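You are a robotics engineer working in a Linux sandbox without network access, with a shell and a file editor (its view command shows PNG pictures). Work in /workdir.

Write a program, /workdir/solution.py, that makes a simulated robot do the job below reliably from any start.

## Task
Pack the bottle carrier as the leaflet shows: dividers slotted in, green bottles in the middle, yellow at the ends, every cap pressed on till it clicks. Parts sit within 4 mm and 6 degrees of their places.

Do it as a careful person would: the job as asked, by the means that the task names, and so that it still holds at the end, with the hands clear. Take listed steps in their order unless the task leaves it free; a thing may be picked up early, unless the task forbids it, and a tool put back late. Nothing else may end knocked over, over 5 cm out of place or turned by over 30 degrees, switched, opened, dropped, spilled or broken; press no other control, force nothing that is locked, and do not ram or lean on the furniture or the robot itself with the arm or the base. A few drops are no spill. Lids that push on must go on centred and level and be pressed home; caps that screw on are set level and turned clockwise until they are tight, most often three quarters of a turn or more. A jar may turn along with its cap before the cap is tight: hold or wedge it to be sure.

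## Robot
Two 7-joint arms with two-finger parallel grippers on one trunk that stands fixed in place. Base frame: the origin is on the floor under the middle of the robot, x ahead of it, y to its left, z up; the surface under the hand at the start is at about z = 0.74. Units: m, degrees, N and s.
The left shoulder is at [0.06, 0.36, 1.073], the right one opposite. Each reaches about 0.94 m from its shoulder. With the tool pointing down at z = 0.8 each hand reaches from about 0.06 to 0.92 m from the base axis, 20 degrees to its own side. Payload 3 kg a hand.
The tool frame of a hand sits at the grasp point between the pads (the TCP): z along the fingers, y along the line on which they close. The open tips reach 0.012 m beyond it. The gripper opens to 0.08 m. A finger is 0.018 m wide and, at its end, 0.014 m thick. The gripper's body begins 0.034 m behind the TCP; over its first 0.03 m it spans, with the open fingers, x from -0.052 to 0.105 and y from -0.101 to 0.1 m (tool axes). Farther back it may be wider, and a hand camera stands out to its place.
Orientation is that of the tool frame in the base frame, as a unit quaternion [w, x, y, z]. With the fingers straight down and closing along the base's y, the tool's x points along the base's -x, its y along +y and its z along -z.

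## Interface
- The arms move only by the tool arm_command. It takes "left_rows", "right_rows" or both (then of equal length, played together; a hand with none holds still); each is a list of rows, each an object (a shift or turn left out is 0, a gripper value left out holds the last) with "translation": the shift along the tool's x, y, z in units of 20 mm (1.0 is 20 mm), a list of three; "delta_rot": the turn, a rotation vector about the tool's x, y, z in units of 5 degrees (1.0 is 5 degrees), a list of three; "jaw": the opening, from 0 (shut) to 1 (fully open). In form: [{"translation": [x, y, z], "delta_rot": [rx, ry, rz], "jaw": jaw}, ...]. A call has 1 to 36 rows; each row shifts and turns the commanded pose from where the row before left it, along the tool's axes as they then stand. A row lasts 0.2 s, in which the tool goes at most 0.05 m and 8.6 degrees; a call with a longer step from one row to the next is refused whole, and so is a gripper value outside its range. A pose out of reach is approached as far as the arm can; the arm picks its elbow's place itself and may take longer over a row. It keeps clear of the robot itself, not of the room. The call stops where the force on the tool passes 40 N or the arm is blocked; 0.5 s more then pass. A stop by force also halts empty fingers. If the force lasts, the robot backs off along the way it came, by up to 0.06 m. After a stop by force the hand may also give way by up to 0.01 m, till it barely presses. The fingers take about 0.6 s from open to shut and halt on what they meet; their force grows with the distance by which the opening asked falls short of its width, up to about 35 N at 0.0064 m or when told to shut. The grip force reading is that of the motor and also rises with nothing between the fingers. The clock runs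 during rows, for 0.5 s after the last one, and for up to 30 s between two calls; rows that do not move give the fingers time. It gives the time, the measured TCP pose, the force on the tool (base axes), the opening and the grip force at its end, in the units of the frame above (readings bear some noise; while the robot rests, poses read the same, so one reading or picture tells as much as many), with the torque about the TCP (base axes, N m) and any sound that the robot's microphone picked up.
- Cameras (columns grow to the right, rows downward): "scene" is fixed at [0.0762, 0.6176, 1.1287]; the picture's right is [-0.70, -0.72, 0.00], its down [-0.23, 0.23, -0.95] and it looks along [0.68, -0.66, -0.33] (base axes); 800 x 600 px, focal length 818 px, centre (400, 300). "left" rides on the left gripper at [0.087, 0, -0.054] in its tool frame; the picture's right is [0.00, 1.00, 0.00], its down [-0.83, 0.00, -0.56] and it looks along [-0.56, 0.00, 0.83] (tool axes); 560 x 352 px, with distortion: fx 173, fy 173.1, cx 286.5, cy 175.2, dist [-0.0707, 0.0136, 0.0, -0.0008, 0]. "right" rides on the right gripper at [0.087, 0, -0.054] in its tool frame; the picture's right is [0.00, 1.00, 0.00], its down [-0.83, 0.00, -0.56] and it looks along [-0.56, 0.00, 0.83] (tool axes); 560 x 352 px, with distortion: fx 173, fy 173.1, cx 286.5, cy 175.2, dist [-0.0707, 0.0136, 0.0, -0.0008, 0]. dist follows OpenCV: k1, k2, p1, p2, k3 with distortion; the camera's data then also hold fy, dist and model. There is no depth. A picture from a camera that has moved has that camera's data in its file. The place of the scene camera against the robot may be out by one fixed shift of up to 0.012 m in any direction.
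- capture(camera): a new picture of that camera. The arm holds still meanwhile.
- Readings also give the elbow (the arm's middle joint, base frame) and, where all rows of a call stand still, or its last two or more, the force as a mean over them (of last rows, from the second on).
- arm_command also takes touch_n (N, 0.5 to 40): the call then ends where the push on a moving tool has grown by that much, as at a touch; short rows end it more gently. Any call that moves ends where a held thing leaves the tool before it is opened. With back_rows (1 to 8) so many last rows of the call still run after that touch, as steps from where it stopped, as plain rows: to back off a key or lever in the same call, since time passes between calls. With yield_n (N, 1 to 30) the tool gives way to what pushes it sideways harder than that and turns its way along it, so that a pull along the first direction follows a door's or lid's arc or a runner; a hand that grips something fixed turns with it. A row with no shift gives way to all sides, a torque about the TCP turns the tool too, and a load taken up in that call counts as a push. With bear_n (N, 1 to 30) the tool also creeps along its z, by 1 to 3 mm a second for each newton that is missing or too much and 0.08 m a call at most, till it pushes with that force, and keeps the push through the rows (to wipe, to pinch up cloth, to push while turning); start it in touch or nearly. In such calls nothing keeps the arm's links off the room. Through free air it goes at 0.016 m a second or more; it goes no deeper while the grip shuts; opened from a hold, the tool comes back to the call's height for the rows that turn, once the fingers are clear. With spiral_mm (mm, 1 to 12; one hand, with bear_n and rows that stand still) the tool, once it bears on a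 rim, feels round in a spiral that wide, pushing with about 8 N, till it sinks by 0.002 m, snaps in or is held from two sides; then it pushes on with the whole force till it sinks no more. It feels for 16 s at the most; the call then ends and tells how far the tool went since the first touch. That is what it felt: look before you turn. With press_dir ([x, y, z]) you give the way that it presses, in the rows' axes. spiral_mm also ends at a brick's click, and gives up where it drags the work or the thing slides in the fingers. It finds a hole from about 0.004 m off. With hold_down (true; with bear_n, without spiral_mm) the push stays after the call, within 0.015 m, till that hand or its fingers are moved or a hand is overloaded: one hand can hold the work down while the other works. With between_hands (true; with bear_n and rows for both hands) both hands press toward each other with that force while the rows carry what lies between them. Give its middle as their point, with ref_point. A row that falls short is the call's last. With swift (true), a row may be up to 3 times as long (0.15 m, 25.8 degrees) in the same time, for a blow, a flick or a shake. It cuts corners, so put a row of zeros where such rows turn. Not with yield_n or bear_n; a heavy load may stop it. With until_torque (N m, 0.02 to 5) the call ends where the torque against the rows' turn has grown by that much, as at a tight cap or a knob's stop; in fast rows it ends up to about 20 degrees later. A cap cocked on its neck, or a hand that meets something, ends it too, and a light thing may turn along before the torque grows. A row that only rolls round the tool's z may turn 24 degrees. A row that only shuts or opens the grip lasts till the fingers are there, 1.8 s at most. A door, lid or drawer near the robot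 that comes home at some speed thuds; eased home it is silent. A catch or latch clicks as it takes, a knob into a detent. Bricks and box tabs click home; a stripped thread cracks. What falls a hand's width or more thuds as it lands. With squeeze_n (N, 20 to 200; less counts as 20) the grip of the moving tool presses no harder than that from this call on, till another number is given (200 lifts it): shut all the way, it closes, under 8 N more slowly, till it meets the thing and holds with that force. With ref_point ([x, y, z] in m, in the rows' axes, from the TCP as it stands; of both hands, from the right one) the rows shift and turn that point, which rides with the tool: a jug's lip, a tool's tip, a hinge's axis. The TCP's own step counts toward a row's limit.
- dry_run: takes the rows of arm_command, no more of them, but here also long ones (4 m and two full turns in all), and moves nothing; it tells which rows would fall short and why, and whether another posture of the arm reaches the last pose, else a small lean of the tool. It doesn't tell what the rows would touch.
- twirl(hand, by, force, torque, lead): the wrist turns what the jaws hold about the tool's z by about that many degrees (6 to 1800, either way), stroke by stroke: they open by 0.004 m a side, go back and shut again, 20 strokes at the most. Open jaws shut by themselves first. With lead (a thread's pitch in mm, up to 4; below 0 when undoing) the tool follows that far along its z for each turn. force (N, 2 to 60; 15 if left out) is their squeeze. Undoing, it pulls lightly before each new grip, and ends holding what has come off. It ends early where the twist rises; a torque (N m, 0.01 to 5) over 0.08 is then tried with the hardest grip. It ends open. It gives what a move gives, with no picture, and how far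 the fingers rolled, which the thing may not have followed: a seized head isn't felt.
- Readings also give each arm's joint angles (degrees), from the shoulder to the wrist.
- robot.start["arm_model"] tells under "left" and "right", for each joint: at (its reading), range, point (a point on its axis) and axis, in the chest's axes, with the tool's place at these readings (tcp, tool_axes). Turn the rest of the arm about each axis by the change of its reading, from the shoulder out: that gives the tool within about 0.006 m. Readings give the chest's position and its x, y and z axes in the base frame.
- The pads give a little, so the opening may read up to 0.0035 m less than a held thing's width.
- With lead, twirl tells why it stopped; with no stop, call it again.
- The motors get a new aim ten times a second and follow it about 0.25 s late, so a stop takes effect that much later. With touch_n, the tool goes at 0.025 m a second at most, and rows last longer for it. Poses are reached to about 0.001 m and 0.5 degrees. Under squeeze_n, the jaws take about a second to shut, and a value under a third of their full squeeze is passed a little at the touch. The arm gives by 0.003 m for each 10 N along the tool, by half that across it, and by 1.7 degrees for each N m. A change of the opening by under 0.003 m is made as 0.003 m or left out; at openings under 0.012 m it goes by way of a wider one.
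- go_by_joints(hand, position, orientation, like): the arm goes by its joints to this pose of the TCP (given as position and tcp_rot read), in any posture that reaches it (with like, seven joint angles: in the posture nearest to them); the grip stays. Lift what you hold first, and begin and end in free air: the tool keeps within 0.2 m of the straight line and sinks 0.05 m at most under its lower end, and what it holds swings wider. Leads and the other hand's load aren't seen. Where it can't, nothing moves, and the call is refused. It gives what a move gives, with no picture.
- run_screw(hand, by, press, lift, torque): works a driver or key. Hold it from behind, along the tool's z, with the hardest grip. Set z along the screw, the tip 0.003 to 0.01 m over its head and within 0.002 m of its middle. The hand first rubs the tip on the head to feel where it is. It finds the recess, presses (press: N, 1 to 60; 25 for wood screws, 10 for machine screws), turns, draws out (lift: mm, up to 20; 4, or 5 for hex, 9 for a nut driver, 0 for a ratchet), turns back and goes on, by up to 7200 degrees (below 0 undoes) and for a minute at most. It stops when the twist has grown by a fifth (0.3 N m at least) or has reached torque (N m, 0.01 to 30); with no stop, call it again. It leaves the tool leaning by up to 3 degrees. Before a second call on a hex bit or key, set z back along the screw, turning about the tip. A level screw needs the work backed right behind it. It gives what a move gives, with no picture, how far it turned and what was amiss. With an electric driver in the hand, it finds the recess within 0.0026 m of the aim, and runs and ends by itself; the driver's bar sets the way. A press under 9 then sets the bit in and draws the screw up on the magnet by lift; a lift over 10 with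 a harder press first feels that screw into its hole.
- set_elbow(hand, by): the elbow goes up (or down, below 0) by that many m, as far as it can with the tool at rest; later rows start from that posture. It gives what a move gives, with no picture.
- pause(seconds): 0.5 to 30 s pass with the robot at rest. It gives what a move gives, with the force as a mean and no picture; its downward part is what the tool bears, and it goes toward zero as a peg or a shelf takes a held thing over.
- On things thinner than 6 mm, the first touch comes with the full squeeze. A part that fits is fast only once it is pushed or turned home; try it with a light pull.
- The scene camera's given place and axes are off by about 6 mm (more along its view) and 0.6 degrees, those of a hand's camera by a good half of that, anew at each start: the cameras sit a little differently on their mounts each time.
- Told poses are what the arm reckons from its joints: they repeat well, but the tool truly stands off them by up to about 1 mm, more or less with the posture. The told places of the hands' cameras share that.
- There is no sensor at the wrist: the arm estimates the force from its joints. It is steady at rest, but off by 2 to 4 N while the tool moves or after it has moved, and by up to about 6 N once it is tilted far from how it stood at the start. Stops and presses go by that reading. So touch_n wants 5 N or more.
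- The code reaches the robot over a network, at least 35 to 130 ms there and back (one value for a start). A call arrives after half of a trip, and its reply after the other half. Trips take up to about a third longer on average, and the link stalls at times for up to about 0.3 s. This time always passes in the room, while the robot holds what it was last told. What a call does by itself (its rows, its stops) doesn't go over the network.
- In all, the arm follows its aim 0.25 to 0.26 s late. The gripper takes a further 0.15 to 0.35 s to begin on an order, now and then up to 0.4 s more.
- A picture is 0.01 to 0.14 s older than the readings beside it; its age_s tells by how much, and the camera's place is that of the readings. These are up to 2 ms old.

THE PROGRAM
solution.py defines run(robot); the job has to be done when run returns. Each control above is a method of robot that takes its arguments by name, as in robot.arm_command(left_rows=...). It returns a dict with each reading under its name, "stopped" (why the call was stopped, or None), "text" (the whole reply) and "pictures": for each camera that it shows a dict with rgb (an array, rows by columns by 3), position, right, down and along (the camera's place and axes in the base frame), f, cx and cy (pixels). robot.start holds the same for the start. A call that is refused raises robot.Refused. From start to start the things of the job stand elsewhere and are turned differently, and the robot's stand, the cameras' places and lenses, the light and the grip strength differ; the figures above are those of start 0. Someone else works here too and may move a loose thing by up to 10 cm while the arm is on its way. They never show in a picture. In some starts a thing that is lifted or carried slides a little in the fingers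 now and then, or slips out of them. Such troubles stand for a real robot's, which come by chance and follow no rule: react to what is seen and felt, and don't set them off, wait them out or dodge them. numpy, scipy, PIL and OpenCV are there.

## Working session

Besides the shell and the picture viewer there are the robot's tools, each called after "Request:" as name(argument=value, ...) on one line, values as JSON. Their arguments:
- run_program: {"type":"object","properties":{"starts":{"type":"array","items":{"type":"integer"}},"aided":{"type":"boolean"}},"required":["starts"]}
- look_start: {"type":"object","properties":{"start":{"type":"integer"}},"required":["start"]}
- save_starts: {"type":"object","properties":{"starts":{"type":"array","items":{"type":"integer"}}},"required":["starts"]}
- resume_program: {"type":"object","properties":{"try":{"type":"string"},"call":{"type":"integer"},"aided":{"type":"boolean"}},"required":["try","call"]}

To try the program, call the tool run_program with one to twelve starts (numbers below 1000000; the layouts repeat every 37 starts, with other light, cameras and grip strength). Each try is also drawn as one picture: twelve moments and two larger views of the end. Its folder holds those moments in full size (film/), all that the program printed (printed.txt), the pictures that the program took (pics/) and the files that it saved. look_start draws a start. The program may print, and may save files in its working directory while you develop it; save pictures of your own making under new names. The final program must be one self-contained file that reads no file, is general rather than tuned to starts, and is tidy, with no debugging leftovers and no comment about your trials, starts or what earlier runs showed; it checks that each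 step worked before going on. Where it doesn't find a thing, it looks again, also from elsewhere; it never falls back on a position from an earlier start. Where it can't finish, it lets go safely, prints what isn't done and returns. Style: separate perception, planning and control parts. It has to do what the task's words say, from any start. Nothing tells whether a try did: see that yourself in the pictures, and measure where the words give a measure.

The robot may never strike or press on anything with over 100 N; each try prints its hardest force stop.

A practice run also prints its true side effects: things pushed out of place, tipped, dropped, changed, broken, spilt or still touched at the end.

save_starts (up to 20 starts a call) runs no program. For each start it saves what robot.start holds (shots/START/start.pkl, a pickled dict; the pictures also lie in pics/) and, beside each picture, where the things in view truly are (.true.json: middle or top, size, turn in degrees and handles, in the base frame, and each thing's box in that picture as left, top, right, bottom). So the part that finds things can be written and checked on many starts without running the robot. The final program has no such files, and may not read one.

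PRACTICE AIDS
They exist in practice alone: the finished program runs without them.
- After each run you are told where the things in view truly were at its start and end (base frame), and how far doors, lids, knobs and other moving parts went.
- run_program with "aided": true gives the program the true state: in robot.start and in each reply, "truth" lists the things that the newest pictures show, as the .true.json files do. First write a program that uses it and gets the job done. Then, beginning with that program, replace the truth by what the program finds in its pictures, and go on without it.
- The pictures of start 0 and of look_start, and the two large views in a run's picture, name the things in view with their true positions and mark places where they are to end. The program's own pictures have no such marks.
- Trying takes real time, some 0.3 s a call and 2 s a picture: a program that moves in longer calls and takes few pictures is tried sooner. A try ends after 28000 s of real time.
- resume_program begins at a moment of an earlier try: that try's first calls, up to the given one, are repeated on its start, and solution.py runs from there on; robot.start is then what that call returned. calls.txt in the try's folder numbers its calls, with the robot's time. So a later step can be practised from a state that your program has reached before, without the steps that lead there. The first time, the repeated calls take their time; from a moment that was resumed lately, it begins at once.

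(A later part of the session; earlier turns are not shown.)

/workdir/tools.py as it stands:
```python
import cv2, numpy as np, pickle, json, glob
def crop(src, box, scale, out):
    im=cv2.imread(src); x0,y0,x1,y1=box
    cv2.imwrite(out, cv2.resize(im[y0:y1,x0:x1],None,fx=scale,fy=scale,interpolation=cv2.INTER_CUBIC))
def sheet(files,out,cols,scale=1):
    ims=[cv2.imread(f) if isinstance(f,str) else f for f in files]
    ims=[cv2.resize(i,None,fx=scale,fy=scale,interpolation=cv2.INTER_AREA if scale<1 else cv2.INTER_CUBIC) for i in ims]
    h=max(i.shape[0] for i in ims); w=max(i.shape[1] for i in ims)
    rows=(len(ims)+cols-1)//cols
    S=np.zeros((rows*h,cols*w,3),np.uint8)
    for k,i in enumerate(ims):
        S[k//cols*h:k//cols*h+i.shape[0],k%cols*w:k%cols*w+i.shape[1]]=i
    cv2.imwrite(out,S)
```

View /workdir/tmp/a.png

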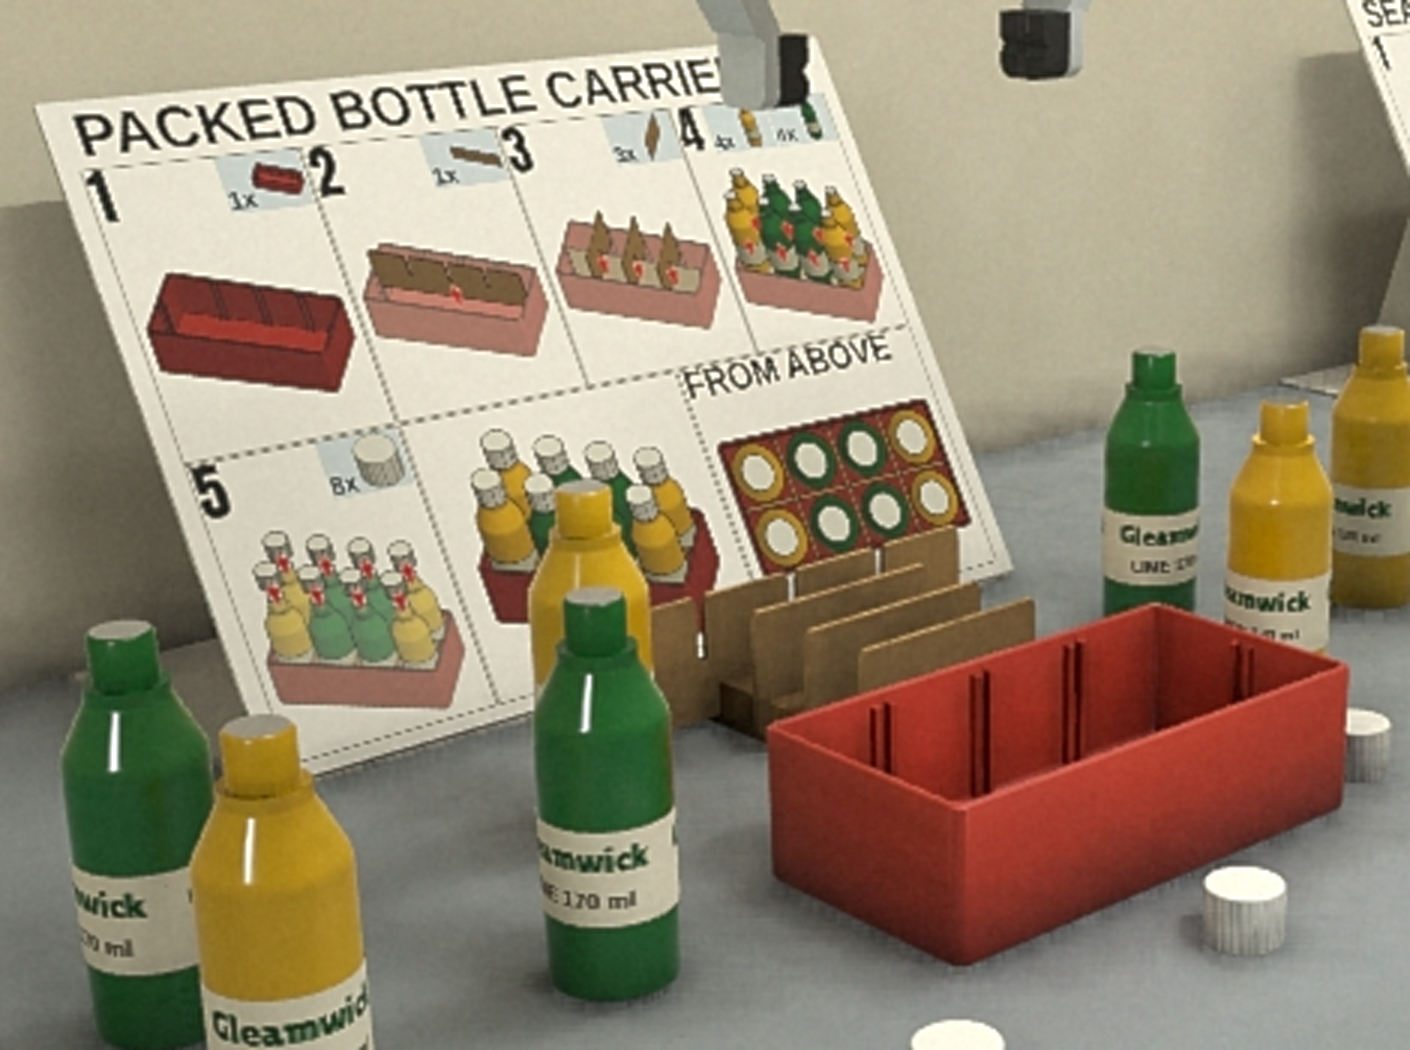

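View /workdir/tmp/b.png

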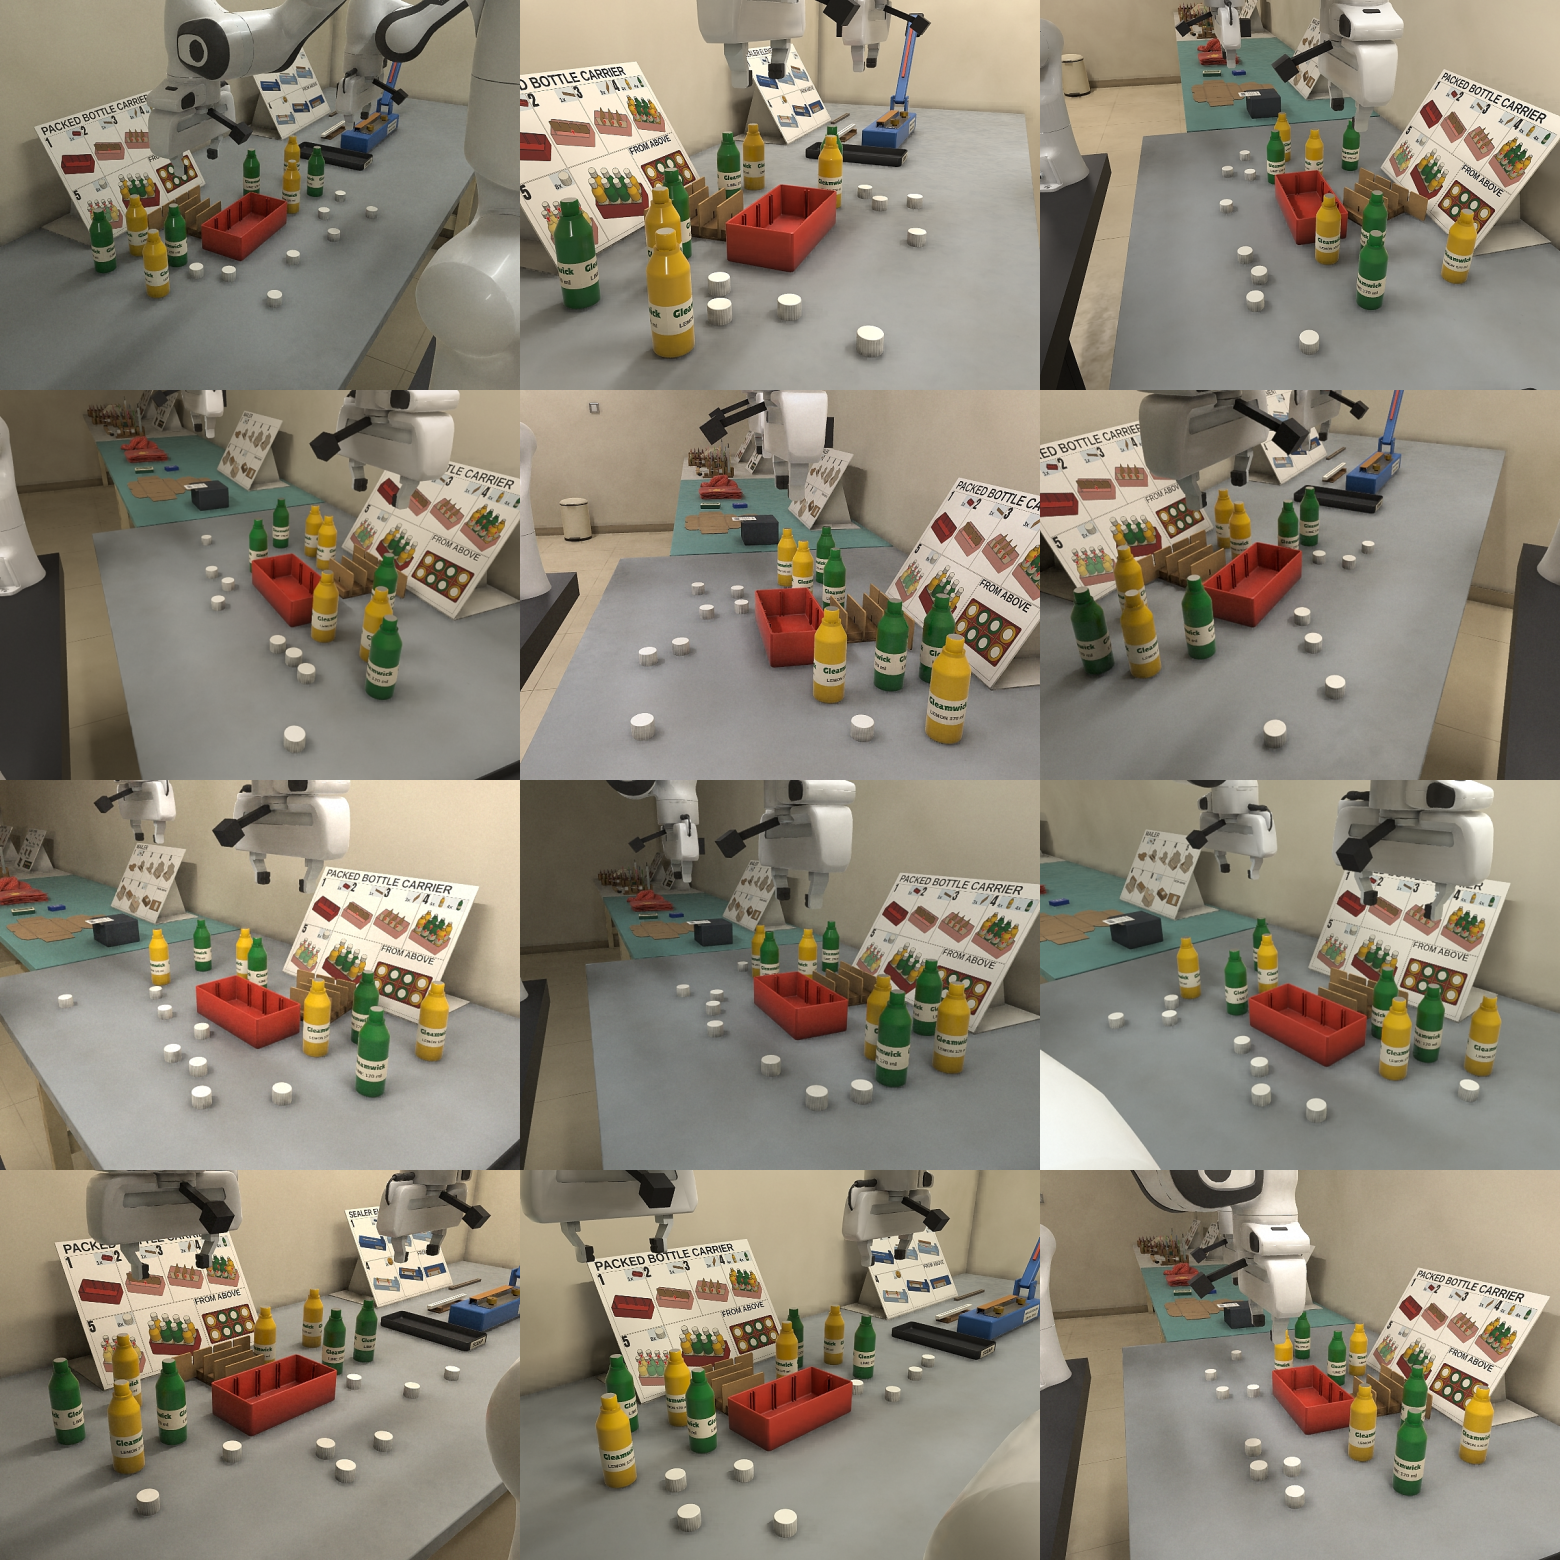

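```bash
cd /workdir; cat > base0.py <<'E'
import numpy as np, time, pickle
from scipy.spatial.transform import Rotation as Rot
def quatR(q): return Rot.from_quat([q[1],q[2],q[3],q[0]]).as_matrix()
def Rz(d): return Rot.from_euler('z',d,degrees=True).as_matrix()
def Ry(d): return Rot.from_euler('y',d,degrees=True).as_matrix()
def Rx(d): return Rot.from_euler('x',d,degrees=True).as_matrix()
DOWN=np.diag([-1.,1,-1])
class Bot:
    def __init__(s,robot): s.r=robot; s.last=robot.start; s.log=[]
    def pose(s,h): return np.array(s.last[h+'_position']),quatR(s.last[h+'_tcp_rot'])
    def rows(s,h,p,R,step=0.04,ang=8,jaw=None):
        p0,R0=s.pose(h); p=np.array(p,float); R=R0 if R is None else R
        rv=Rot.from_matrix(R0.T@R).as_rotvec()
        n=max(1,int(np.ceil(max(np.linalg.norm(p-p0)/step,np.degrees(np.linalg.norm(rv))/ang))))
        rows=[]
        for i in range(n):
            Ri=R0@Rot.from_rotvec(rv*i/n).as_matrix()
            r={'translation':(Ri.T@(p-p0)/n/0.02).tolist(),'delta_rot':(np.degrees(rv)/n/5).tolist()}
            if jaw is not None: r['jaw']=jaw
            rows.append(r)
        return rows
    def move(s,h,p,R=None,step=0.04,ang=8,jaw=None,**k):
        rows=s.rows(h,p,R,step,ang,jaw)
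        for i in range(0,len(rows),36):
            t=time.time()
            s.last=s.r.arm_command(**{h+'_rows':rows[i:i+36]},**k)
            s.say(h,'move',np.round(p,4),'real %.1f'%(time.time()-t))
            if s.last['stopped']: break
        return s.last
    def jaw(s,h,w,**k):
        s.last=s.r.arm_command(**{h+'_rows':[{'jaw':w/0.08}]},**k); s.say(h,'jaw',w)
    def say(s,h,*a):
        l=s.last
        print(h,*a,'t',l['t'],l[h+'_position'],l[h+'_tcp_rot'],'F',l[h+'_ft_force'],'w',l[h+'_gripper_width'],l[h+'_gripper_force'],'q',l[h+'_joint angles'],l['stopped'],[k for k in l if 'sound' in k],list(l.get('pictures',{})))
    def shot(s,c):
        t=time.time()
        s.last=s.r.capture(camera=c); s.log.append(s.last); print('shot',c,len(s.log),'real %.1f'%(time.time()-t)); return s.last
E
cat base0.py > solution.py; cat >> solution.py <<'E'
def run(robot):
    b=Bot(robot)
    print([k for k in robot.start]); print(robot.start.get('truth'))
    b.move('left',[0.45,0.40,1.1])
    print(b.last['text'])
    b.move('right',[0.66,-0.05,1.0],DOWN); b.shot('right')
    print(b.last['text']); print(b.last.get('truth'))
    b.move('right',[0.74,-0.03,0.93],DOWN); b.shot('right')
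    b.move('right',[0.74,-0.03,0.86],DOWN); b.shot('right')
    b.move('right',[0.78,-0.03,0.86],Ry(-15)@DOWN); b.shot('right')
    print(b.last.get('truth'))
    b.move('right',[0.72,-0.03,0.96],DOWN)
    b.move('right',[0.74,-0.0,0.96],Rz(90)@DOWN); b.shot('right')
    for p in [(0.787,-0.025,0.79),(0.821,-0.024,0.79),(0.855,-0.024,0.79),(0.889,-0.022,0.79)]:
        print(p,robot.dry_run(right_rows=b.rows('right',p,None))['text'])
    b.move('right',[0.76,-0.0,0.93],Rz(90)@DOWN); b.shot('right')
    b.move('right',[0.68,0.0,0.93],Rz(90)@DOWN); b.shot('right')
    b.shot('scene')
    b.move('right',[0.6,-0.1,1.05],Rz(90)@DOWN)
E
```

```text
(no output)
```

Request:
run_program(starts=[0], aided=true)

```text
start 0: the program crashed; ended at 5 s after 3 calls; force stops 0; side effects: none; picture: runs/003_start0/film.png
truly, at the start (base frame, m): long divider middle [0.889, -0.022, 0.773], turned -88.0 degrees; short divider middle [0.787, -0.025, 0.773], turned -88.0 degrees; short divider middle [0.821, -0.024, 0.773], turned -88.0 degrees; short divider middle [0.855, -0.023, 0.773], turned -88.0 degrees; refill bottle middle [0.718, 0.194, 0.809], turned -72.0 degrees; refill bottle middle [0.832, 0.122, 0.809], turned -29.0 degrees; refill bottle middle [0.685, 0.331, 0.809], turned -15.0 degrees; refill bottle middle [0.792, 0.323, 0.809], turned 78.0 degrees; refill bottle middle [0.74, -0.179, 0.809], turned 96.0 degrees; refill bottle middle [0.847, -0.21, 0.809], turned 169.0 degrees; refill bottle middle [0.689, -0.318, 0.809], turned -164.0 degrees; refill bottle middle [0.803, -0.325, 0.809], turned -103.0 degrees; bottle cap middle [0.588, 0.014, 0.751], turned 177.0 degrees; bottle cap middle [0.549, 0.225, 0.751], turned 131.0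 degrees; bottle cap middle [0.572, 0.167, 0.751], turned -39.0 degrees; bottle cap middle [0.584, 0.365, 0.751], turned -23.0 degrees
truly, at the end (base frame, m): long divider middle [0.889, -0.022, 0.773], turned -88.0 degrees; short divider middle [0.787, -0.025, 0.773], turned -88.0 degrees; short divider middle [0.821, -0.024, 0.773], turned -88.0 degrees; short divider middle [0.855, -0.023, 0.773], turned -88.0 degrees; refill bottle middle [0.718, 0.194, 0.809], turned -72.0 degrees; refill bottle middle [0.832, 0.122, 0.809], turned -29.0 degrees; refill bottle middle [0.685, 0.331, 0.809], turned -15.0 degrees; refill bottle middle [0.792, 0.323, 0.809], turned 78.0 degrees; refill bottle middle [0.74, -0.179, 0.809], turned 96.0 degrees; refill bottle middle [0.847, -0.21, 0.809], turned 169.0 degrees; refill bottle middle [0.689, -0.318, 0.809], turned -164.0 degrees; refill bottle middle [0.803, -0.325, 0.809], turned -103.0 degrees; bottle cap middle [0.588, 0.014, 0.751], turned 177.0 degrees; bottle cap middle [0.549, 0.225, 0.751], turned 131.0 degrees; bottle cap middle [0.572, 0.167, 0.751], turned -39.0 degrees; bottle cap middle [0.584, 0.365, 0.751], turned -23.0 degrees
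': [0.718, 0.194, 0.809], 'size': [0.046, 0.046, 0.139], 'yaw': -72.0, 'tilt': 0, 'foot_top_z': [0.74, 0.879]}, {'name': 'refill bottle', 'centre': [0.832, 0.122, 0.809], 'size': [0.046, 0.046, 0.139], 'yaw': -29.0, 'tilt': 0, 'foot_top_z': [0.74, 0.879]}, {'name': 'refill bottle', 'centre': [0.685, 0.331, 0.809], 'size': [0.046, 0.046, 0.139], 'yaw': -15.0, 'tilt': 0, 'foot_top_z': [0.74, 0.879]}, {'name': 'refill bottle', 'centre': [0.792, 0.323, 0.809], 'size': [0.046, 0.046, 0.139], 'yaw': 78.0, 'tilt': 0, 'foot_top_z': [0.74, 0.879]}, {'name': 'refill bottle', 'centre': [0.74, -0.179, 0.809], 'size': [0.046, 0.046, 0.139], 'yaw': 96.0, 'tilt': 0, 'foot_top_z': [0.74, 0.879]}, {'name': 'refill bottle', 'centre': [0.847, -0.21, 0.809], 'size': [0.046, 0.046, 0.139], 'yaw': 169.0, 'tilt': 0, 'foot_top_z': [0.74, 0.879]}, {'name': 'refill bottle', 'centre': [0.689, -0.318, 0.809], 'size': [0.046, 0.046, 0.139], 'yaw': -164.0, 'tilt': 0, 'foot_top_z': [0.74, 0.879]}, {'name': 'refill bottle', 'centre': [0.803, -0.325, 0.809], 'size': [0.046, 0.046, 0.139], 'yaw': -103.0, 'tilt': 0, 'foot_top_z': [0.74, 0.879]}, {'name': 'bottle cap', 'centre': [0.588, 0.014, 0.751], 'size': [0.029, 0.029, 0.022], 'yaw': 177.0, 'tilt': 0, 'foot_top_z': [0.74, 0.762]}, {'name': 'bottle cap', 'centre': [0.549, 0.225, 0.751], 'size': [0.029, 0.029, 0.022], 'yaw': 131.0, 'tilt': 0, 'foot_top_z': [0.74, 0.762]}, {'name': 'bottle cap', 'centre': [0.572, 0.167, 0.751], 'size': [0.029, 0.029, 0.022], 'yaw': -39.0, 'tilt': 0, 'foot_top_z': [0.74, 0.762]}, {'name': 'bottle cap', 'centre': [0.584, 0.365, 0.751], 'size': [0.029, 0.029, 0.022], 'yaw': -23.0, 'tilt': 0, 'foot_top_z': [0.74, 0.762]}]
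Traceback (most recent call last):
  File "solution.py", line 45, in run
    b.move('right',[0.74,-0.03,0.93],DOWN); b.shot('right')
    ~~~~~~^^^^^^^^^^^^^^^^^^^^^^^^^^^^^^^^
  File "solution.py", line 23, in move
    rows=s.rows(h,p,R,step,ang,jaw)
  File "solution.py", line 12, in rows
    p0,R0=s.pose(h); p=np.array(p,float); R=R0 if R is None else R
          ~~~~~~^^^
  File "solution.py", line 10, in pose
    def pose(s,h): return np.array(s.last[h+'_position']),quatR(s.last[h+'_tcp_rot'])
                                   ~~~~~~^^^^^^^^^^^^^^^
KeyError: 'right_position'
```

Request:
run_program(starts=[0], aided=true)

```text
start 0: the program ran to its end; ended at 19 s after 22 calls; force stops 0; side effects: none; picture: runs/004_start0/film.png
truly, at the start (base frame, m): long divider middle [0.889, -0.022, 0.773], turned -88.0 degrees; short divider middle [0.787, -0.025, 0.773], turned -88.0 degrees; short divider middle [0.821, -0.024, 0.773], turned -88.0 degrees; short divider middle [0.855, -0.023, 0.773], turned -88.0 degrees; refill bottle middle [0.718, 0.194, 0.809], turned -72.0 degrees; refill bottle middle [0.832, 0.122, 0.809], turned -29.0 degrees; refill bottle middle [0.685, 0.331, 0.809], turned -15.0 degrees; refill bottle middle [0.792, 0.323, 0.809], turned 78.0 degrees; refill bottle middle [0.74, -0.179, 0.809], turned 96.0 degrees; refill bottle middle [0.847, -0.21, 0.809], turned 169.0 degrees; refill bottle middle [0.689, -0.318, 0.809], turned -164.0 degrees; refill bottle middle [0.803, -0.325, 0.809], turned -103.0 degrees; bottle cap middle [0.588, 0.014, 0.751], turned 177.0 degrees; bottle cap middle [0.549, 0.225, 0.751], turned 131.0 degrees; bottle cap middle [0.572, 0.167, 0.751], turned -39.0 degrees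; bottle cap middle [0.584, 0.365, 0.751], turned -23.0 degrees
truly, at the end (base frame, m): long divider middle [0.889, -0.022, 0.773], turned -88.0 degrees; short divider middle [0.787, -0.025, 0.773], turned -88.0 degrees; short divider middle [0.821, -0.024, 0.773], turned -88.0 degrees; short divider middle [0.855, -0.023, 0.773], turned -88.0 degrees; refill bottle middle [0.718, 0.194, 0.809], turned -72.0 degrees; refill bottle middle [0.832, 0.122, 0.809], turned -29.0 degrees; refill bottle middle [0.685, 0.331, 0.809], turned -15.0 degrees; refill bottle middle [0.792, 0.323, 0.809], turned 78.0 degrees; refill bottle middle [0.74, -0.179, 0.809], turned 96.0 degrees; refill bottle middle [0.847, -0.21, 0.809], turned 169.0 degrees; refill bottle middle [0.689, -0.318, 0.809], turned -164.0 degrees; refill bottle middle [0.803, -0.325, 0.809], turned -103.0 degrees; bottle cap middle [0.588, 0.014, 0.751], turned 177.0 degrees; bottle cap middle [0.549, 0.225, 0.751], turned 131.0 degrees; bottle cap middle [0.572, 0.167, 0.751], turned -39.0 degrees; bottle cap middle [0.584, 0.365, 0.751], turned -23.0 degrees
-0.0002, 1.0]]
right move [ 0.66 -0.05  1.  ] real 1.3 t 4.5 [0.6593, -0.0509, 1.0008] [0.0, 0.0, 1.0, 0.0] F [0.3, -0.6, -0.8] w 0.08 0.0 q [17.0, 26.0, 12.1, 93.6, -6.0, 61.1, 30.9] None [] []
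shot right 1 real 0.4 taken
right move [ 0.74 -0.03  0.93] real 0.9 t 6.5 [0.7406, -0.0288, 0.9309] [0.0, 0.0, 1.0, 0.0] F [-2.0, -1.1, -1.4] w 0.08 0.0 q [19.3, 47.3, 10.1, 68.6, -8.2, 64.8, 29.7] None [] []
shot right 2 real 0.4 taken
right move [ 0.74 -0.03  0.86] real 0.6 t 7.7 [0.7399, -0.03, 0.8595] [0.0, 0.0, 1.0, 0.0] F [-0.5, 0.6, 0.0] w 0.08 0.1 q [19.6, 52.3, 9.3, 70.5, -8.7, 57.9, 29.9] None [] []
shot right 3 real 0.3 taken
right move [ 0.78 -0.03  0.86] real 0.9 t 9.6 [0.7796, -0.0303, 0.859] [0.129, 0.001, 0.992, 0.001] F [-2.7, 0.0, 0.0] w 0.08 0.0 q [22.2, 52.3, 4.4, 74.0, -14.6, 40.9, 34.6] None [] []
shot right 4 real 0.3 taken
right move [ 0.72 -0.03  0.96] real 0.6 t 10.8 [0.72, -0.0303, 0.9591] [0.003, -0.001, 1.0, 0.001] F [-0.2, -0.8, 1.4] w 0.08 0.2 q [19.6, 40.6, 9.7, 75.8, -7.1, 63.7, 30.0] None [] []
right move [ 0.74 -0.    0.96] real 1.4 t 13.8 [0.7398, 0.0008, 0.9607] [-0.001, -0.707, 0.707, -0.002] F [-1.0, -0.8, -0.1] w 0.08 0.1 q [14.7, 51.0, 22.8, 60.3, -18.8, 71.9, -54.4] None [] []
shot right 5 real 0.5 taken
(0.787, -0.025, 0.79) every row is in reach
(0.821, -0.024, 0.79) right hand would fall short: row 4, 5 (row 4: the arm is stretched; short by 0.034 m and 0.0 degrees; no clear posture reaches the last pose from here)
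(0.855, -0.024, 0.79) right hand would fall short: row 3, 4, 5, 6 (row 3: the arm is stretched; short by 0.019 m and 0.0 degrees; no clear posture reaches the last pose from here)
(0.889, -0.022, 0.79) right hand would fall short: row 2, 3, 4, 5, 6 (row 2: the arm is stretched; short by 0.007 m and 0.0 degrees; no clear posture reaches the last pose from here)
right move [ 0.76 -0.    0.93] real 0.7 t 15.7 [0.7608, -0.0004, 0.9316] [-0.001, -0.706, 0.708, 0.002] F [-1.6, -0.9, -1.4] w 0.08 0.0 q [16.4, 58.6, 21.7, 50.7, -19.0, 73.7, -56.2] None [] []
shot right 6 real 0.3 taken
right move [0.68 0.   0.93] real 0.6 t 16.9 [0.6799, -0.0003, 0.9286] [-0.001, 0.709, -0.705, 0.001] F [-0.1, 1.2, -0.3] w 0.08 0.1 q [11.6, 40.7, 24.2, 83.8, -18.2, 59.3, -50.4] None [] []
shot right 7 real 0.3 taken
shot scene 8 real 0.5 taken
right move [ 0.6  -0.1   1.05] real 0.8 t 18.6 [0.5996, -0.0992, 1.0499] [-0.002, -0.707, 0.708, -0.001] F [-0.2, 1.7, -0.6] w 0.08 0.1 q [-1.0, 11.2, 28.5, 108.9, -6.2, 61.6, -59.9] None [] []
```

```bash
cd /workdir; ls runs/004_start0 runs/004_start0/pics; python3 -c "
from tools import *
f=sorted(glob.glob('runs/004_start0/pics/*_right.png'))[1:]
sheet(f[:4],'tmp/a.png',2,1.6); sheet(f[4:],'tmp/b.png',2,1.6)
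"
```

```text
runs/004_start0:
calls.txt
film
film.png
log.pkl
pics
printed.txt
solution.py

runs/004_start0/pics:
000_left.json
000_left.png
000_right.json
000_right.png
000_scene.json
000_scene.png
003_right.json
003_right.png
006_right.json
006_right.png
008_right.json
008_right.png
010_right.json
010_right.png
014_right.json
014_right.png
020_right.json
020_right.png
022_right.json
022_right.png
023_scene.json
023_scene.png
```

View /workdir/tmp/a.png

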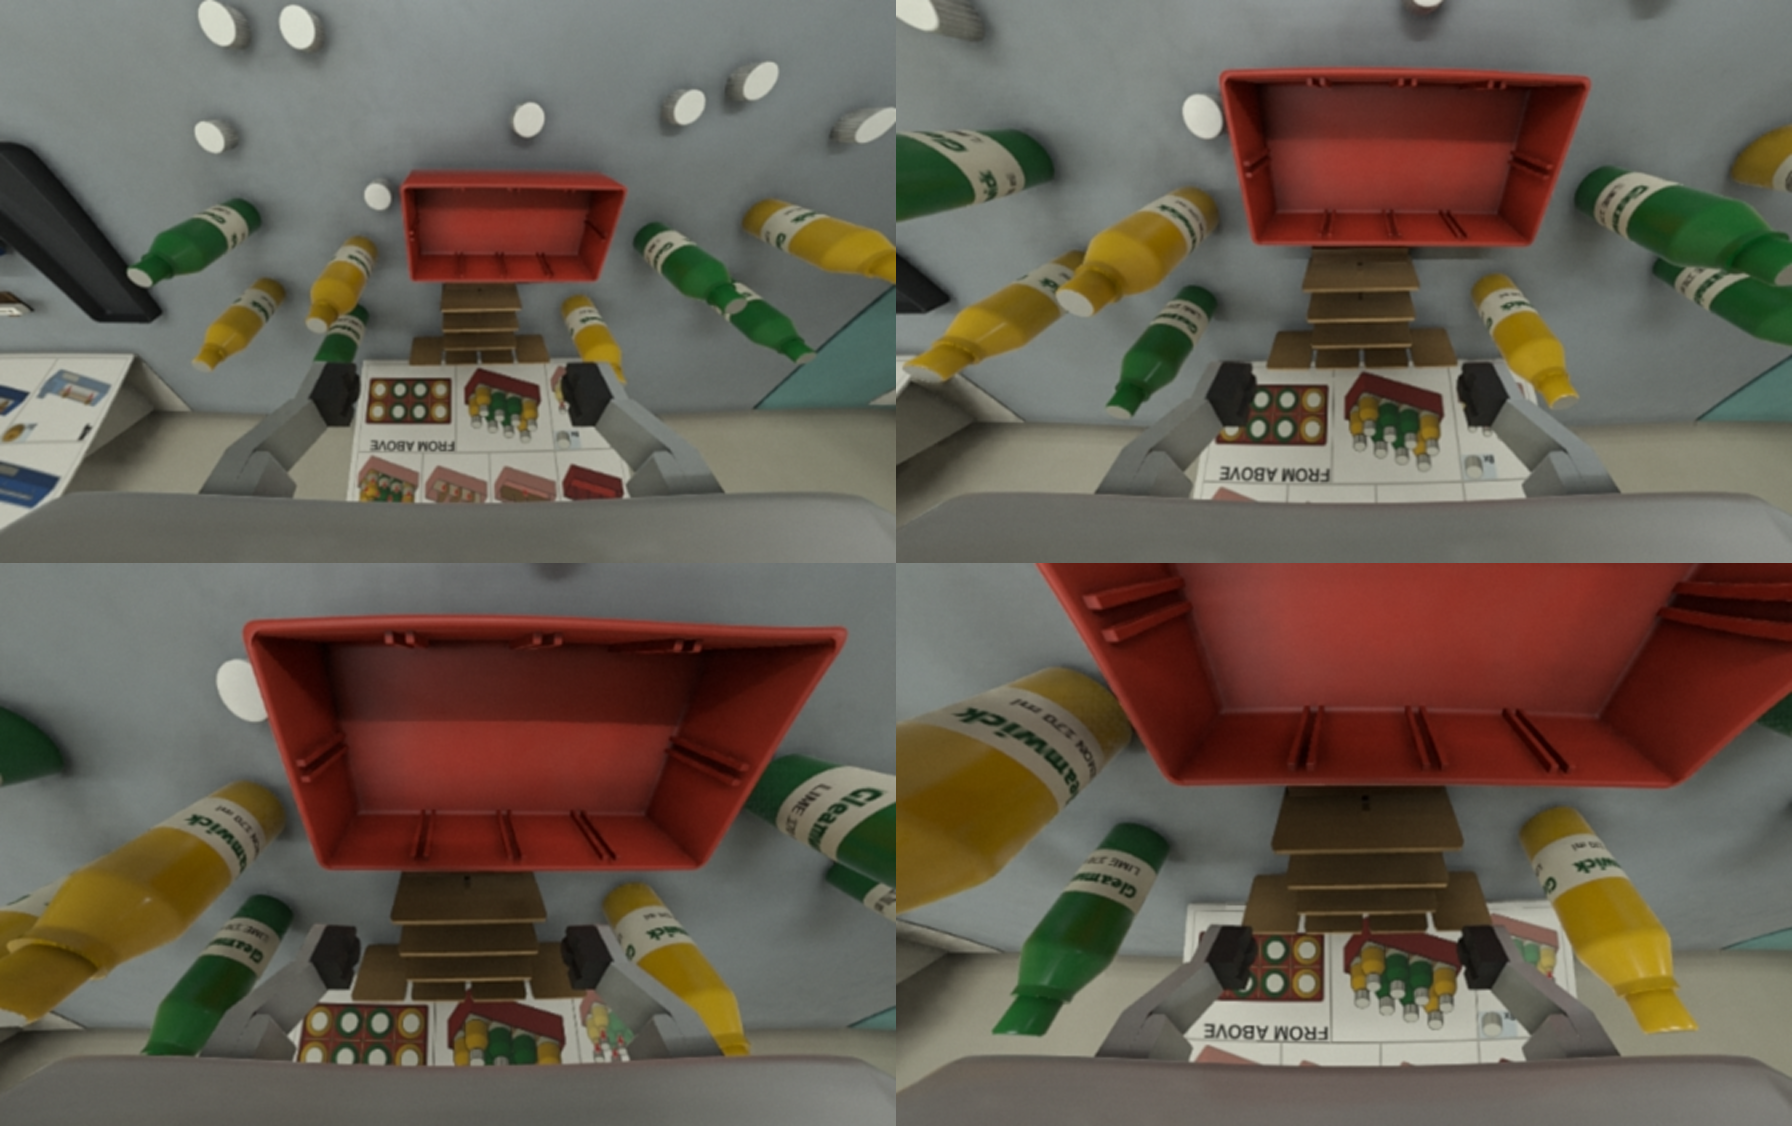

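View /workdir/tmp/b.png

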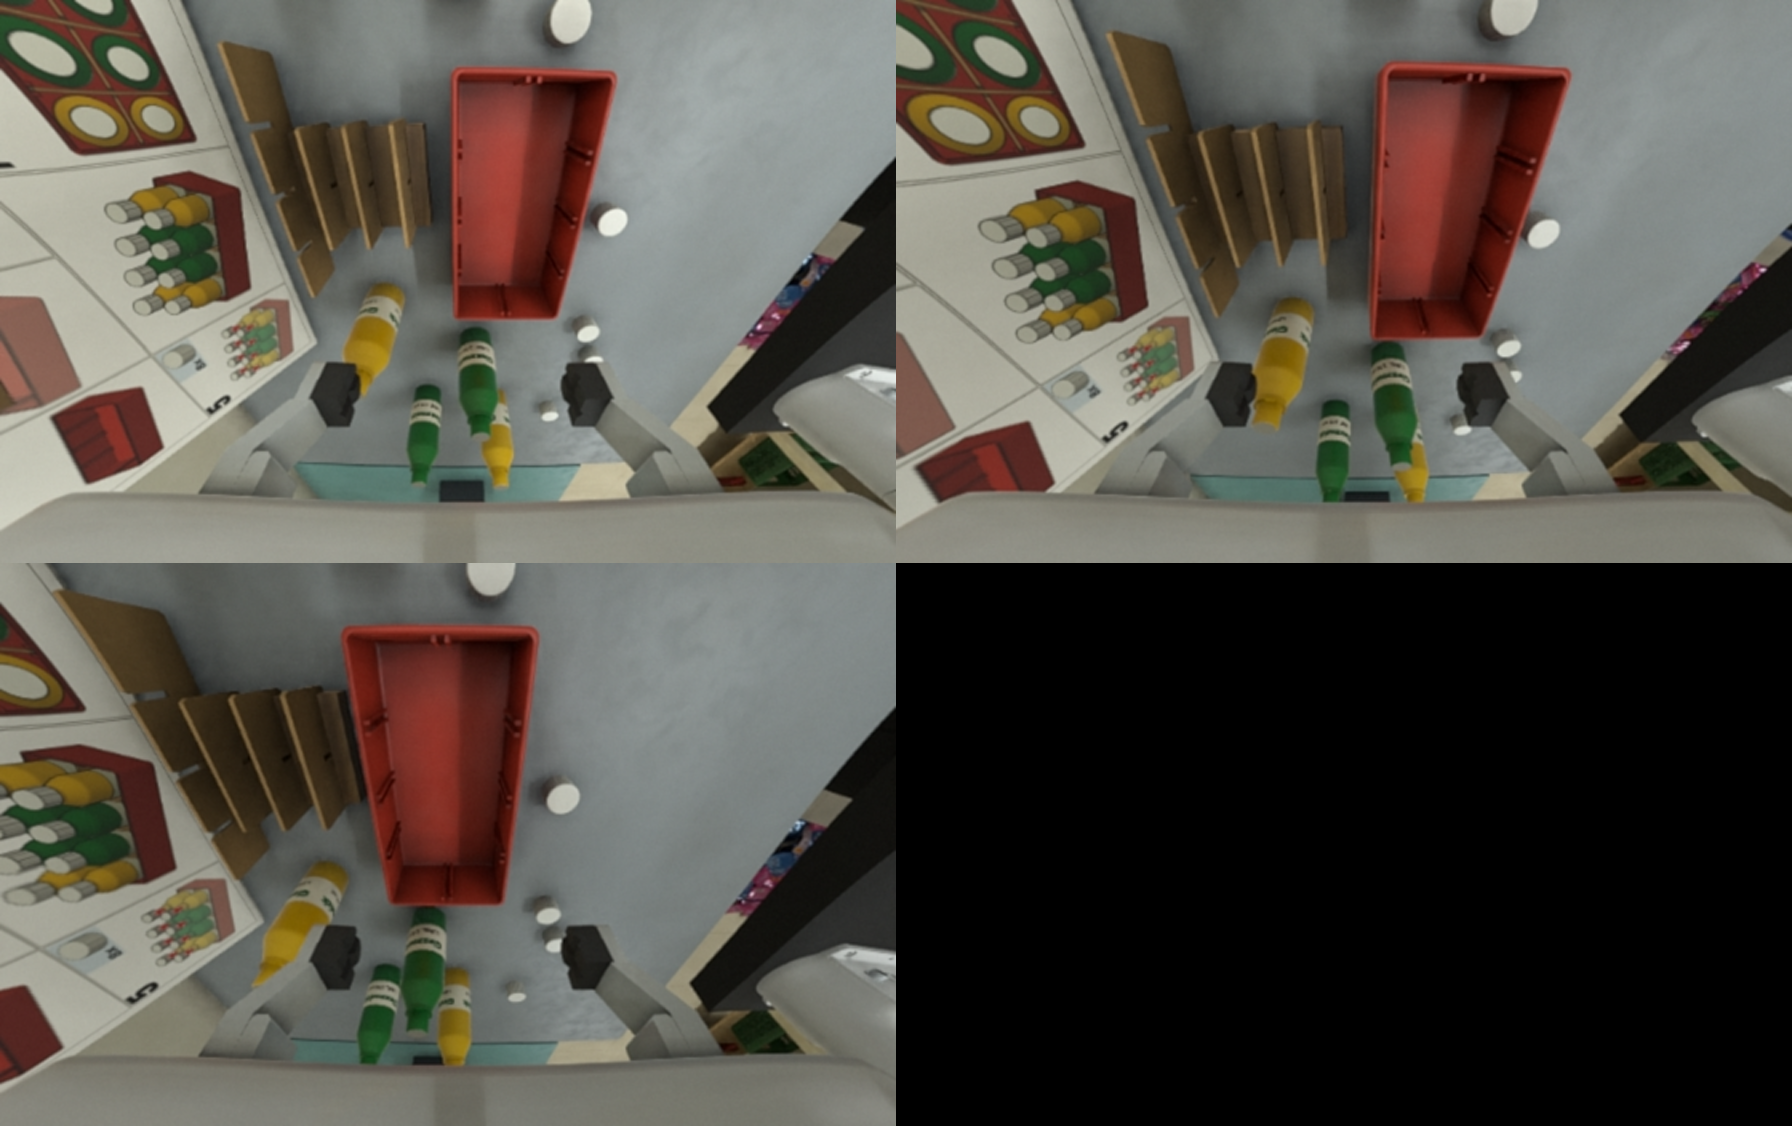

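```bash
cd /workdir; cat >> base0.py <<'E'
    def truth(s,c='right',n=4):
        g=s.shot(c)
        for x in g.get('truth',[])[:n]: print('   T',x['name'],x['centre'],x['yaw'],x['tilt'],x['foot_top_z'])
E
cat base0.py > solution.py; cat >> solution.py <<'E'
def run(robot):
    b=Bot(robot)
    b.move('left',[0.45,0.40,1.1])
    R=Rz(92)@DOWN
    b.move('right',[0.72,-0.03,1.0],R,jaw=0.02/0.08)
    b.move('right',[0.787,-0.035,0.92],R)
    b.move('right',[0.787,-0.035,0.82],R); b.truth()
    b.move('right',[0.787,-0.035,0.785],R,step=0.01); b.truth()
    b.jaw('right',0); b.truth()
    b.move('right',[0.782,-0.035,0.785],R,step=0.002,touch_n=12); b.truth()
    b.move('right',[0.772,-0.035,0.785],R,step=0.002,touch_n=12); b.truth()
    b.jaw('right',0.02); b.truth()
    b.move('right',b.pose('right')[0]+[0,0,0.1]); b.truth()
E
```

```text
(no output)
```

Request:
run_program(starts=[0], aided=true)

```text
start 0: the program ran to its end; ended at 16 s after 17 calls; force stops 0; side effects: none; picture: runs/005_start0/film.png
truly, at the start (base frame, m): long divider middle [0.889, -0.022, 0.773], turned -88.0 degrees; short divider middle [0.787, -0.025, 0.773], turned -88.0 degrees; short divider middle [0.821, -0.024, 0.773], turned -88.0 degrees; short divider middle [0.855, -0.023, 0.773], turned -88.0 degrees; refill bottle middle [0.718, 0.194, 0.809], turned -72.0 degrees; refill bottle middle [0.832, 0.122, 0.809], turned -29.0 degrees; refill bottle middle [0.685, 0.331, 0.809], turned -15.0 degrees; refill bottle middle [0.792, 0.323, 0.809], turned 78.0 degrees; refill bottle middle [0.74, -0.179, 0.809], turned 96.0 degrees; refill bottle middle [0.847, -0.21, 0.809], turned 169.0 degrees; refill bottle middle [0.689, -0.318, 0.809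], turned -164.0 degrees; refill bottle middle [0.803, -0.325, 0.809], turned -103.0 degrees; bottle cap middle [0.588, 0.014, 0.751], turned 177.0 degrees; bottle cap middle [0.549, 0.225, 0.751], turned 131.0 degrees; bottle cap middle [0.572, 0.167, 0.751], turned -39.0 degrees; bottle cap middle [0.584, 0.365, 0.751], turned -23.0 degrees
truly, at the end (base frame, m): long divider middle [0.874, -0.022, 0.773], turned -88.0 degrees; short divider middle [0.771, -0.025, 0.773], turned -88.0 degrees; short divider middle [0.806, -0.024, 0.773], turned -88.0 degrees; short divider middle [0.84, -0.023, 0.773], turned -88.0 degrees; refill bottle middle [0.718, 0.194, 0.809], turned -72.0 degrees; refill bottle middle [0.832, 0.122, 0.809], turned -29.0 degrees; refill bottle middle [0.685, 0.331, 0.809], turned -15.0 degrees; refill bottle middle [0.792, 0.323, 0.809], turned 78.0 degrees; refill bottle middle [0.74, -0.179, 0.809], turned 96.0 degrees; refill bottle middle [0.847, -0.21, 0.809], turned 169.0 degrees; refill bottle middle [0.689, -0.318, 0.809], turned -164.0 degrees; refill bottle middle [0.803, -0.325, 0.809], turned -103.0 degrees; bottle cap middle [0.588, 0.014, 0.751], turned 177.0 degrees; bottle cap middle [0.549, 0.225, 0.751], turned 131.0 degrees; bottle cap middle [0.572, 0.167, 0.751], turned -39.0 degrees; bottle cap middle [0.584, 0.365, 0.751], turned -23.0 degrees
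.745, 0.801]
   T short divider [0.821, -0.024, 0.773] -88.0 0 [0.745, 0.801]
   T short divider [0.855, -0.023, 0.773] -88.0 0 [0.745, 0.801]
right jaw 0 t 10.2 [0.7872, -0.0351, 0.7855] [-0.001, 0.721, -0.693, -0.002] F [-1.1, -0.3, 0.0] w 0.003 34.7 q [18.8, 73.9, 12.0, 42.2, -12.4, 64.7, -64.6] None [] []
shot right 3 real 0.5 taken
   T long divider [0.888, -0.021, 0.773] -87.0 0 [0.745, 0.801]
   T short divider [0.787, -0.025, 0.773] -88.0 0 [0.745, 0.801]
   T short divider [0.821, -0.024, 0.773] -88.0 0 [0.745, 0.801]
   T short divider [0.854, -0.023, 0.773] -88.0 0 [0.745, 0.801]
right move [ 0.782 -0.035  0.785] real 2.9 t 11.4 [0.7826, -0.0348, 0.7855] [-0.002, 0.721, -0.693, -0.002] F [0.3, 0.5, 2.7] w 0.003 34.8 q [18.5, 71.7, 12.0, 46.3, -12.5, 62.8, -64.1] None [] []
shot right 4 real 0.6 taken
   T long divider [0.885, -0.021, 0.773] -87.0 0 [0.745, 0.801]
   T short divider [0.782, -0.024, 0.773] -88.0 0 [0.745, 0.801]
   T short divider [0.817, -0.024, 0.773] -88.0 0 [0.745, 0.801]
   T short divider [0.851, -0.023, 0.773] -88.0 0 [0.745, 0.801]
right move [ 0.772 -0.035  0.785] real 4.9 t 13.3 [0.7718, -0.0348, 0.7857] [0.001, 0.717, -0.697, 0.0] F [1.7, -0.5, 1.8] w 0.003 34.9 q [18.1, 67.8, 11.9, 53.6, -12.8, 59.7, -62.4] None [] []
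shot right 5 real 0.5 taken
   T long divider [0.874, -0.022, 0.773] -88.0 0 [0.745, 0.801]
   T short divider [0.772, -0.024, 0.773] -88.0 0 [0.745, 0.801]
   T short divider [0.806, -0.024, 0.773] -88.0 0 [0.745, 0.801]
   T short divider [0.84, -0.023, 0.773] -88.0 0 [0.745, 0.801]
right jaw 0.02 t 14.5 [0.7712, -0.0352, 0.7845] [0.001, 0.717, -0.697, -0.001] F [-0.6, -0.1, 1.2] w 0.02 0.2 q [18.1, 67.8, 11.9, 53.8, -12.8, 59.6, -62.4] None [] []
shot right 6 real 0.4 taken
   T long divider [0.874, -0.022, 0.773] -88.0 0 [0.745, 0.801]
   T short divider [0.771, -0.025, 0.773] -88.0 0 [0.745, 0.801]
   T short divider [0.806, -0.024, 0.773] -88.0 0 [0.745, 0.801]
   T short divider [0.84, -0.023, 0.773] -88.0 0 [0.745, 0.801]
right move [ 0.7712 -0.0352  0.8845] real 0.8 t 15.7 [0.7709, -0.0345, 0.8836] [0.003, 0.717, -0.697, 0.001] F [-0.4, 0.4, -1.3] w 0.02 0.0 q [17.5, 58.2, 12.8, 56.5, -12.1, 66.7, -62.3] None [] []
shot right 7 real 0.4 taken
   T long divider [0.874, -0.022, 0.773] -88.0 0 [0.745, 0.801]
   T short divider [0.771, -0.025, 0.773] -88.0 0 [0.745, 0.801]
   T short divider [0.806, -0.024, 0.773] -88.0 0 [0.745, 0.801]
   T short divider [0.84, -0.023, 0.773] -88.0 0 [0.745, 0.801]
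```

```bash
cd /workdir; cat >> tools.py <<'E'
def project(c,P):
    P=np.asarray(P,float); d=P-np.array(c['position'])
    z=d@np.array(c['along']); x=d@np.array(c['right'])/z; y=d@np.array(c['down'])/z
    if 'dist' in c:
        k1,k2,p1,p2,k3=c['dist']; r2=x*x+y*y; s=1+k1*r2+k2*r2*r2+k3*r2**3
        x,y=x*s+2*p1*x*y+p2*(r2+2*x*x), y*s+p1*(r2+2*y*y)+2*p2*x*y
    return np.stack([c['f']*x+c['cx'],c.get('fy',c['f'])*y+c['cy']],-1)
def load(png):
    c=json.load(open(png[:-4]+'.json')); c['bgr']=cv2.imread(png); return c
def ortho(c,o,eu,ev,w,h,res,grid=0.01):
    u,v=np.meshgrid(np.arange(int(w/res))*res,np.arange(int(h/res))*res)
    P=np.array(o)+u[...,None]*np.array(eu)+v[...,None]*np.array(ev)
    uv=project(c,P).astype(np.float32)
    im=cv2.remap(c['bgr'],uv[...,0],uv[...,1],cv2.INTER_CUBIC)
    if grid:
        ov=im.copy()
        for k in range(int(w/grid)+1): cv2.line(ov,(round(k*grid/res),0),(round(k*grid/res),im.shape[0]),(255,255,0) if k%5==0 else (255,255,255))
        for k in range(int(h/grid)+1): cv2.line(ov,(0,round(k*grid/res)),(im.shape[1],round(k*grid/res)),(255,255,0) if k%5==0 else (255,255,255))
        im=cv2.addWeighted(im,.75,ov,.25,0)
    return im
E
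python3 -c "
from tools import *
f=sorted(glob.glob('runs/005_start0/pics/*_right.png'))[1:]
sheet([f[0],f[1],f[2],f[-1]],'tmp/a.png',2,1.6)
f=sorted(glob.glob('runs/004_start0/pics/*_right.png'))[1:]
ims=[ortho(load(f[i]),(0.60,-0.15,z),(0,1,0),(1,0,0),0.3,0.18,0.0005) for z in (0.79,0.795,0.80) for i in (1,4,6)]
sheet(ims,'tmp/b.png',3)
"
```

```text
(no output)
```

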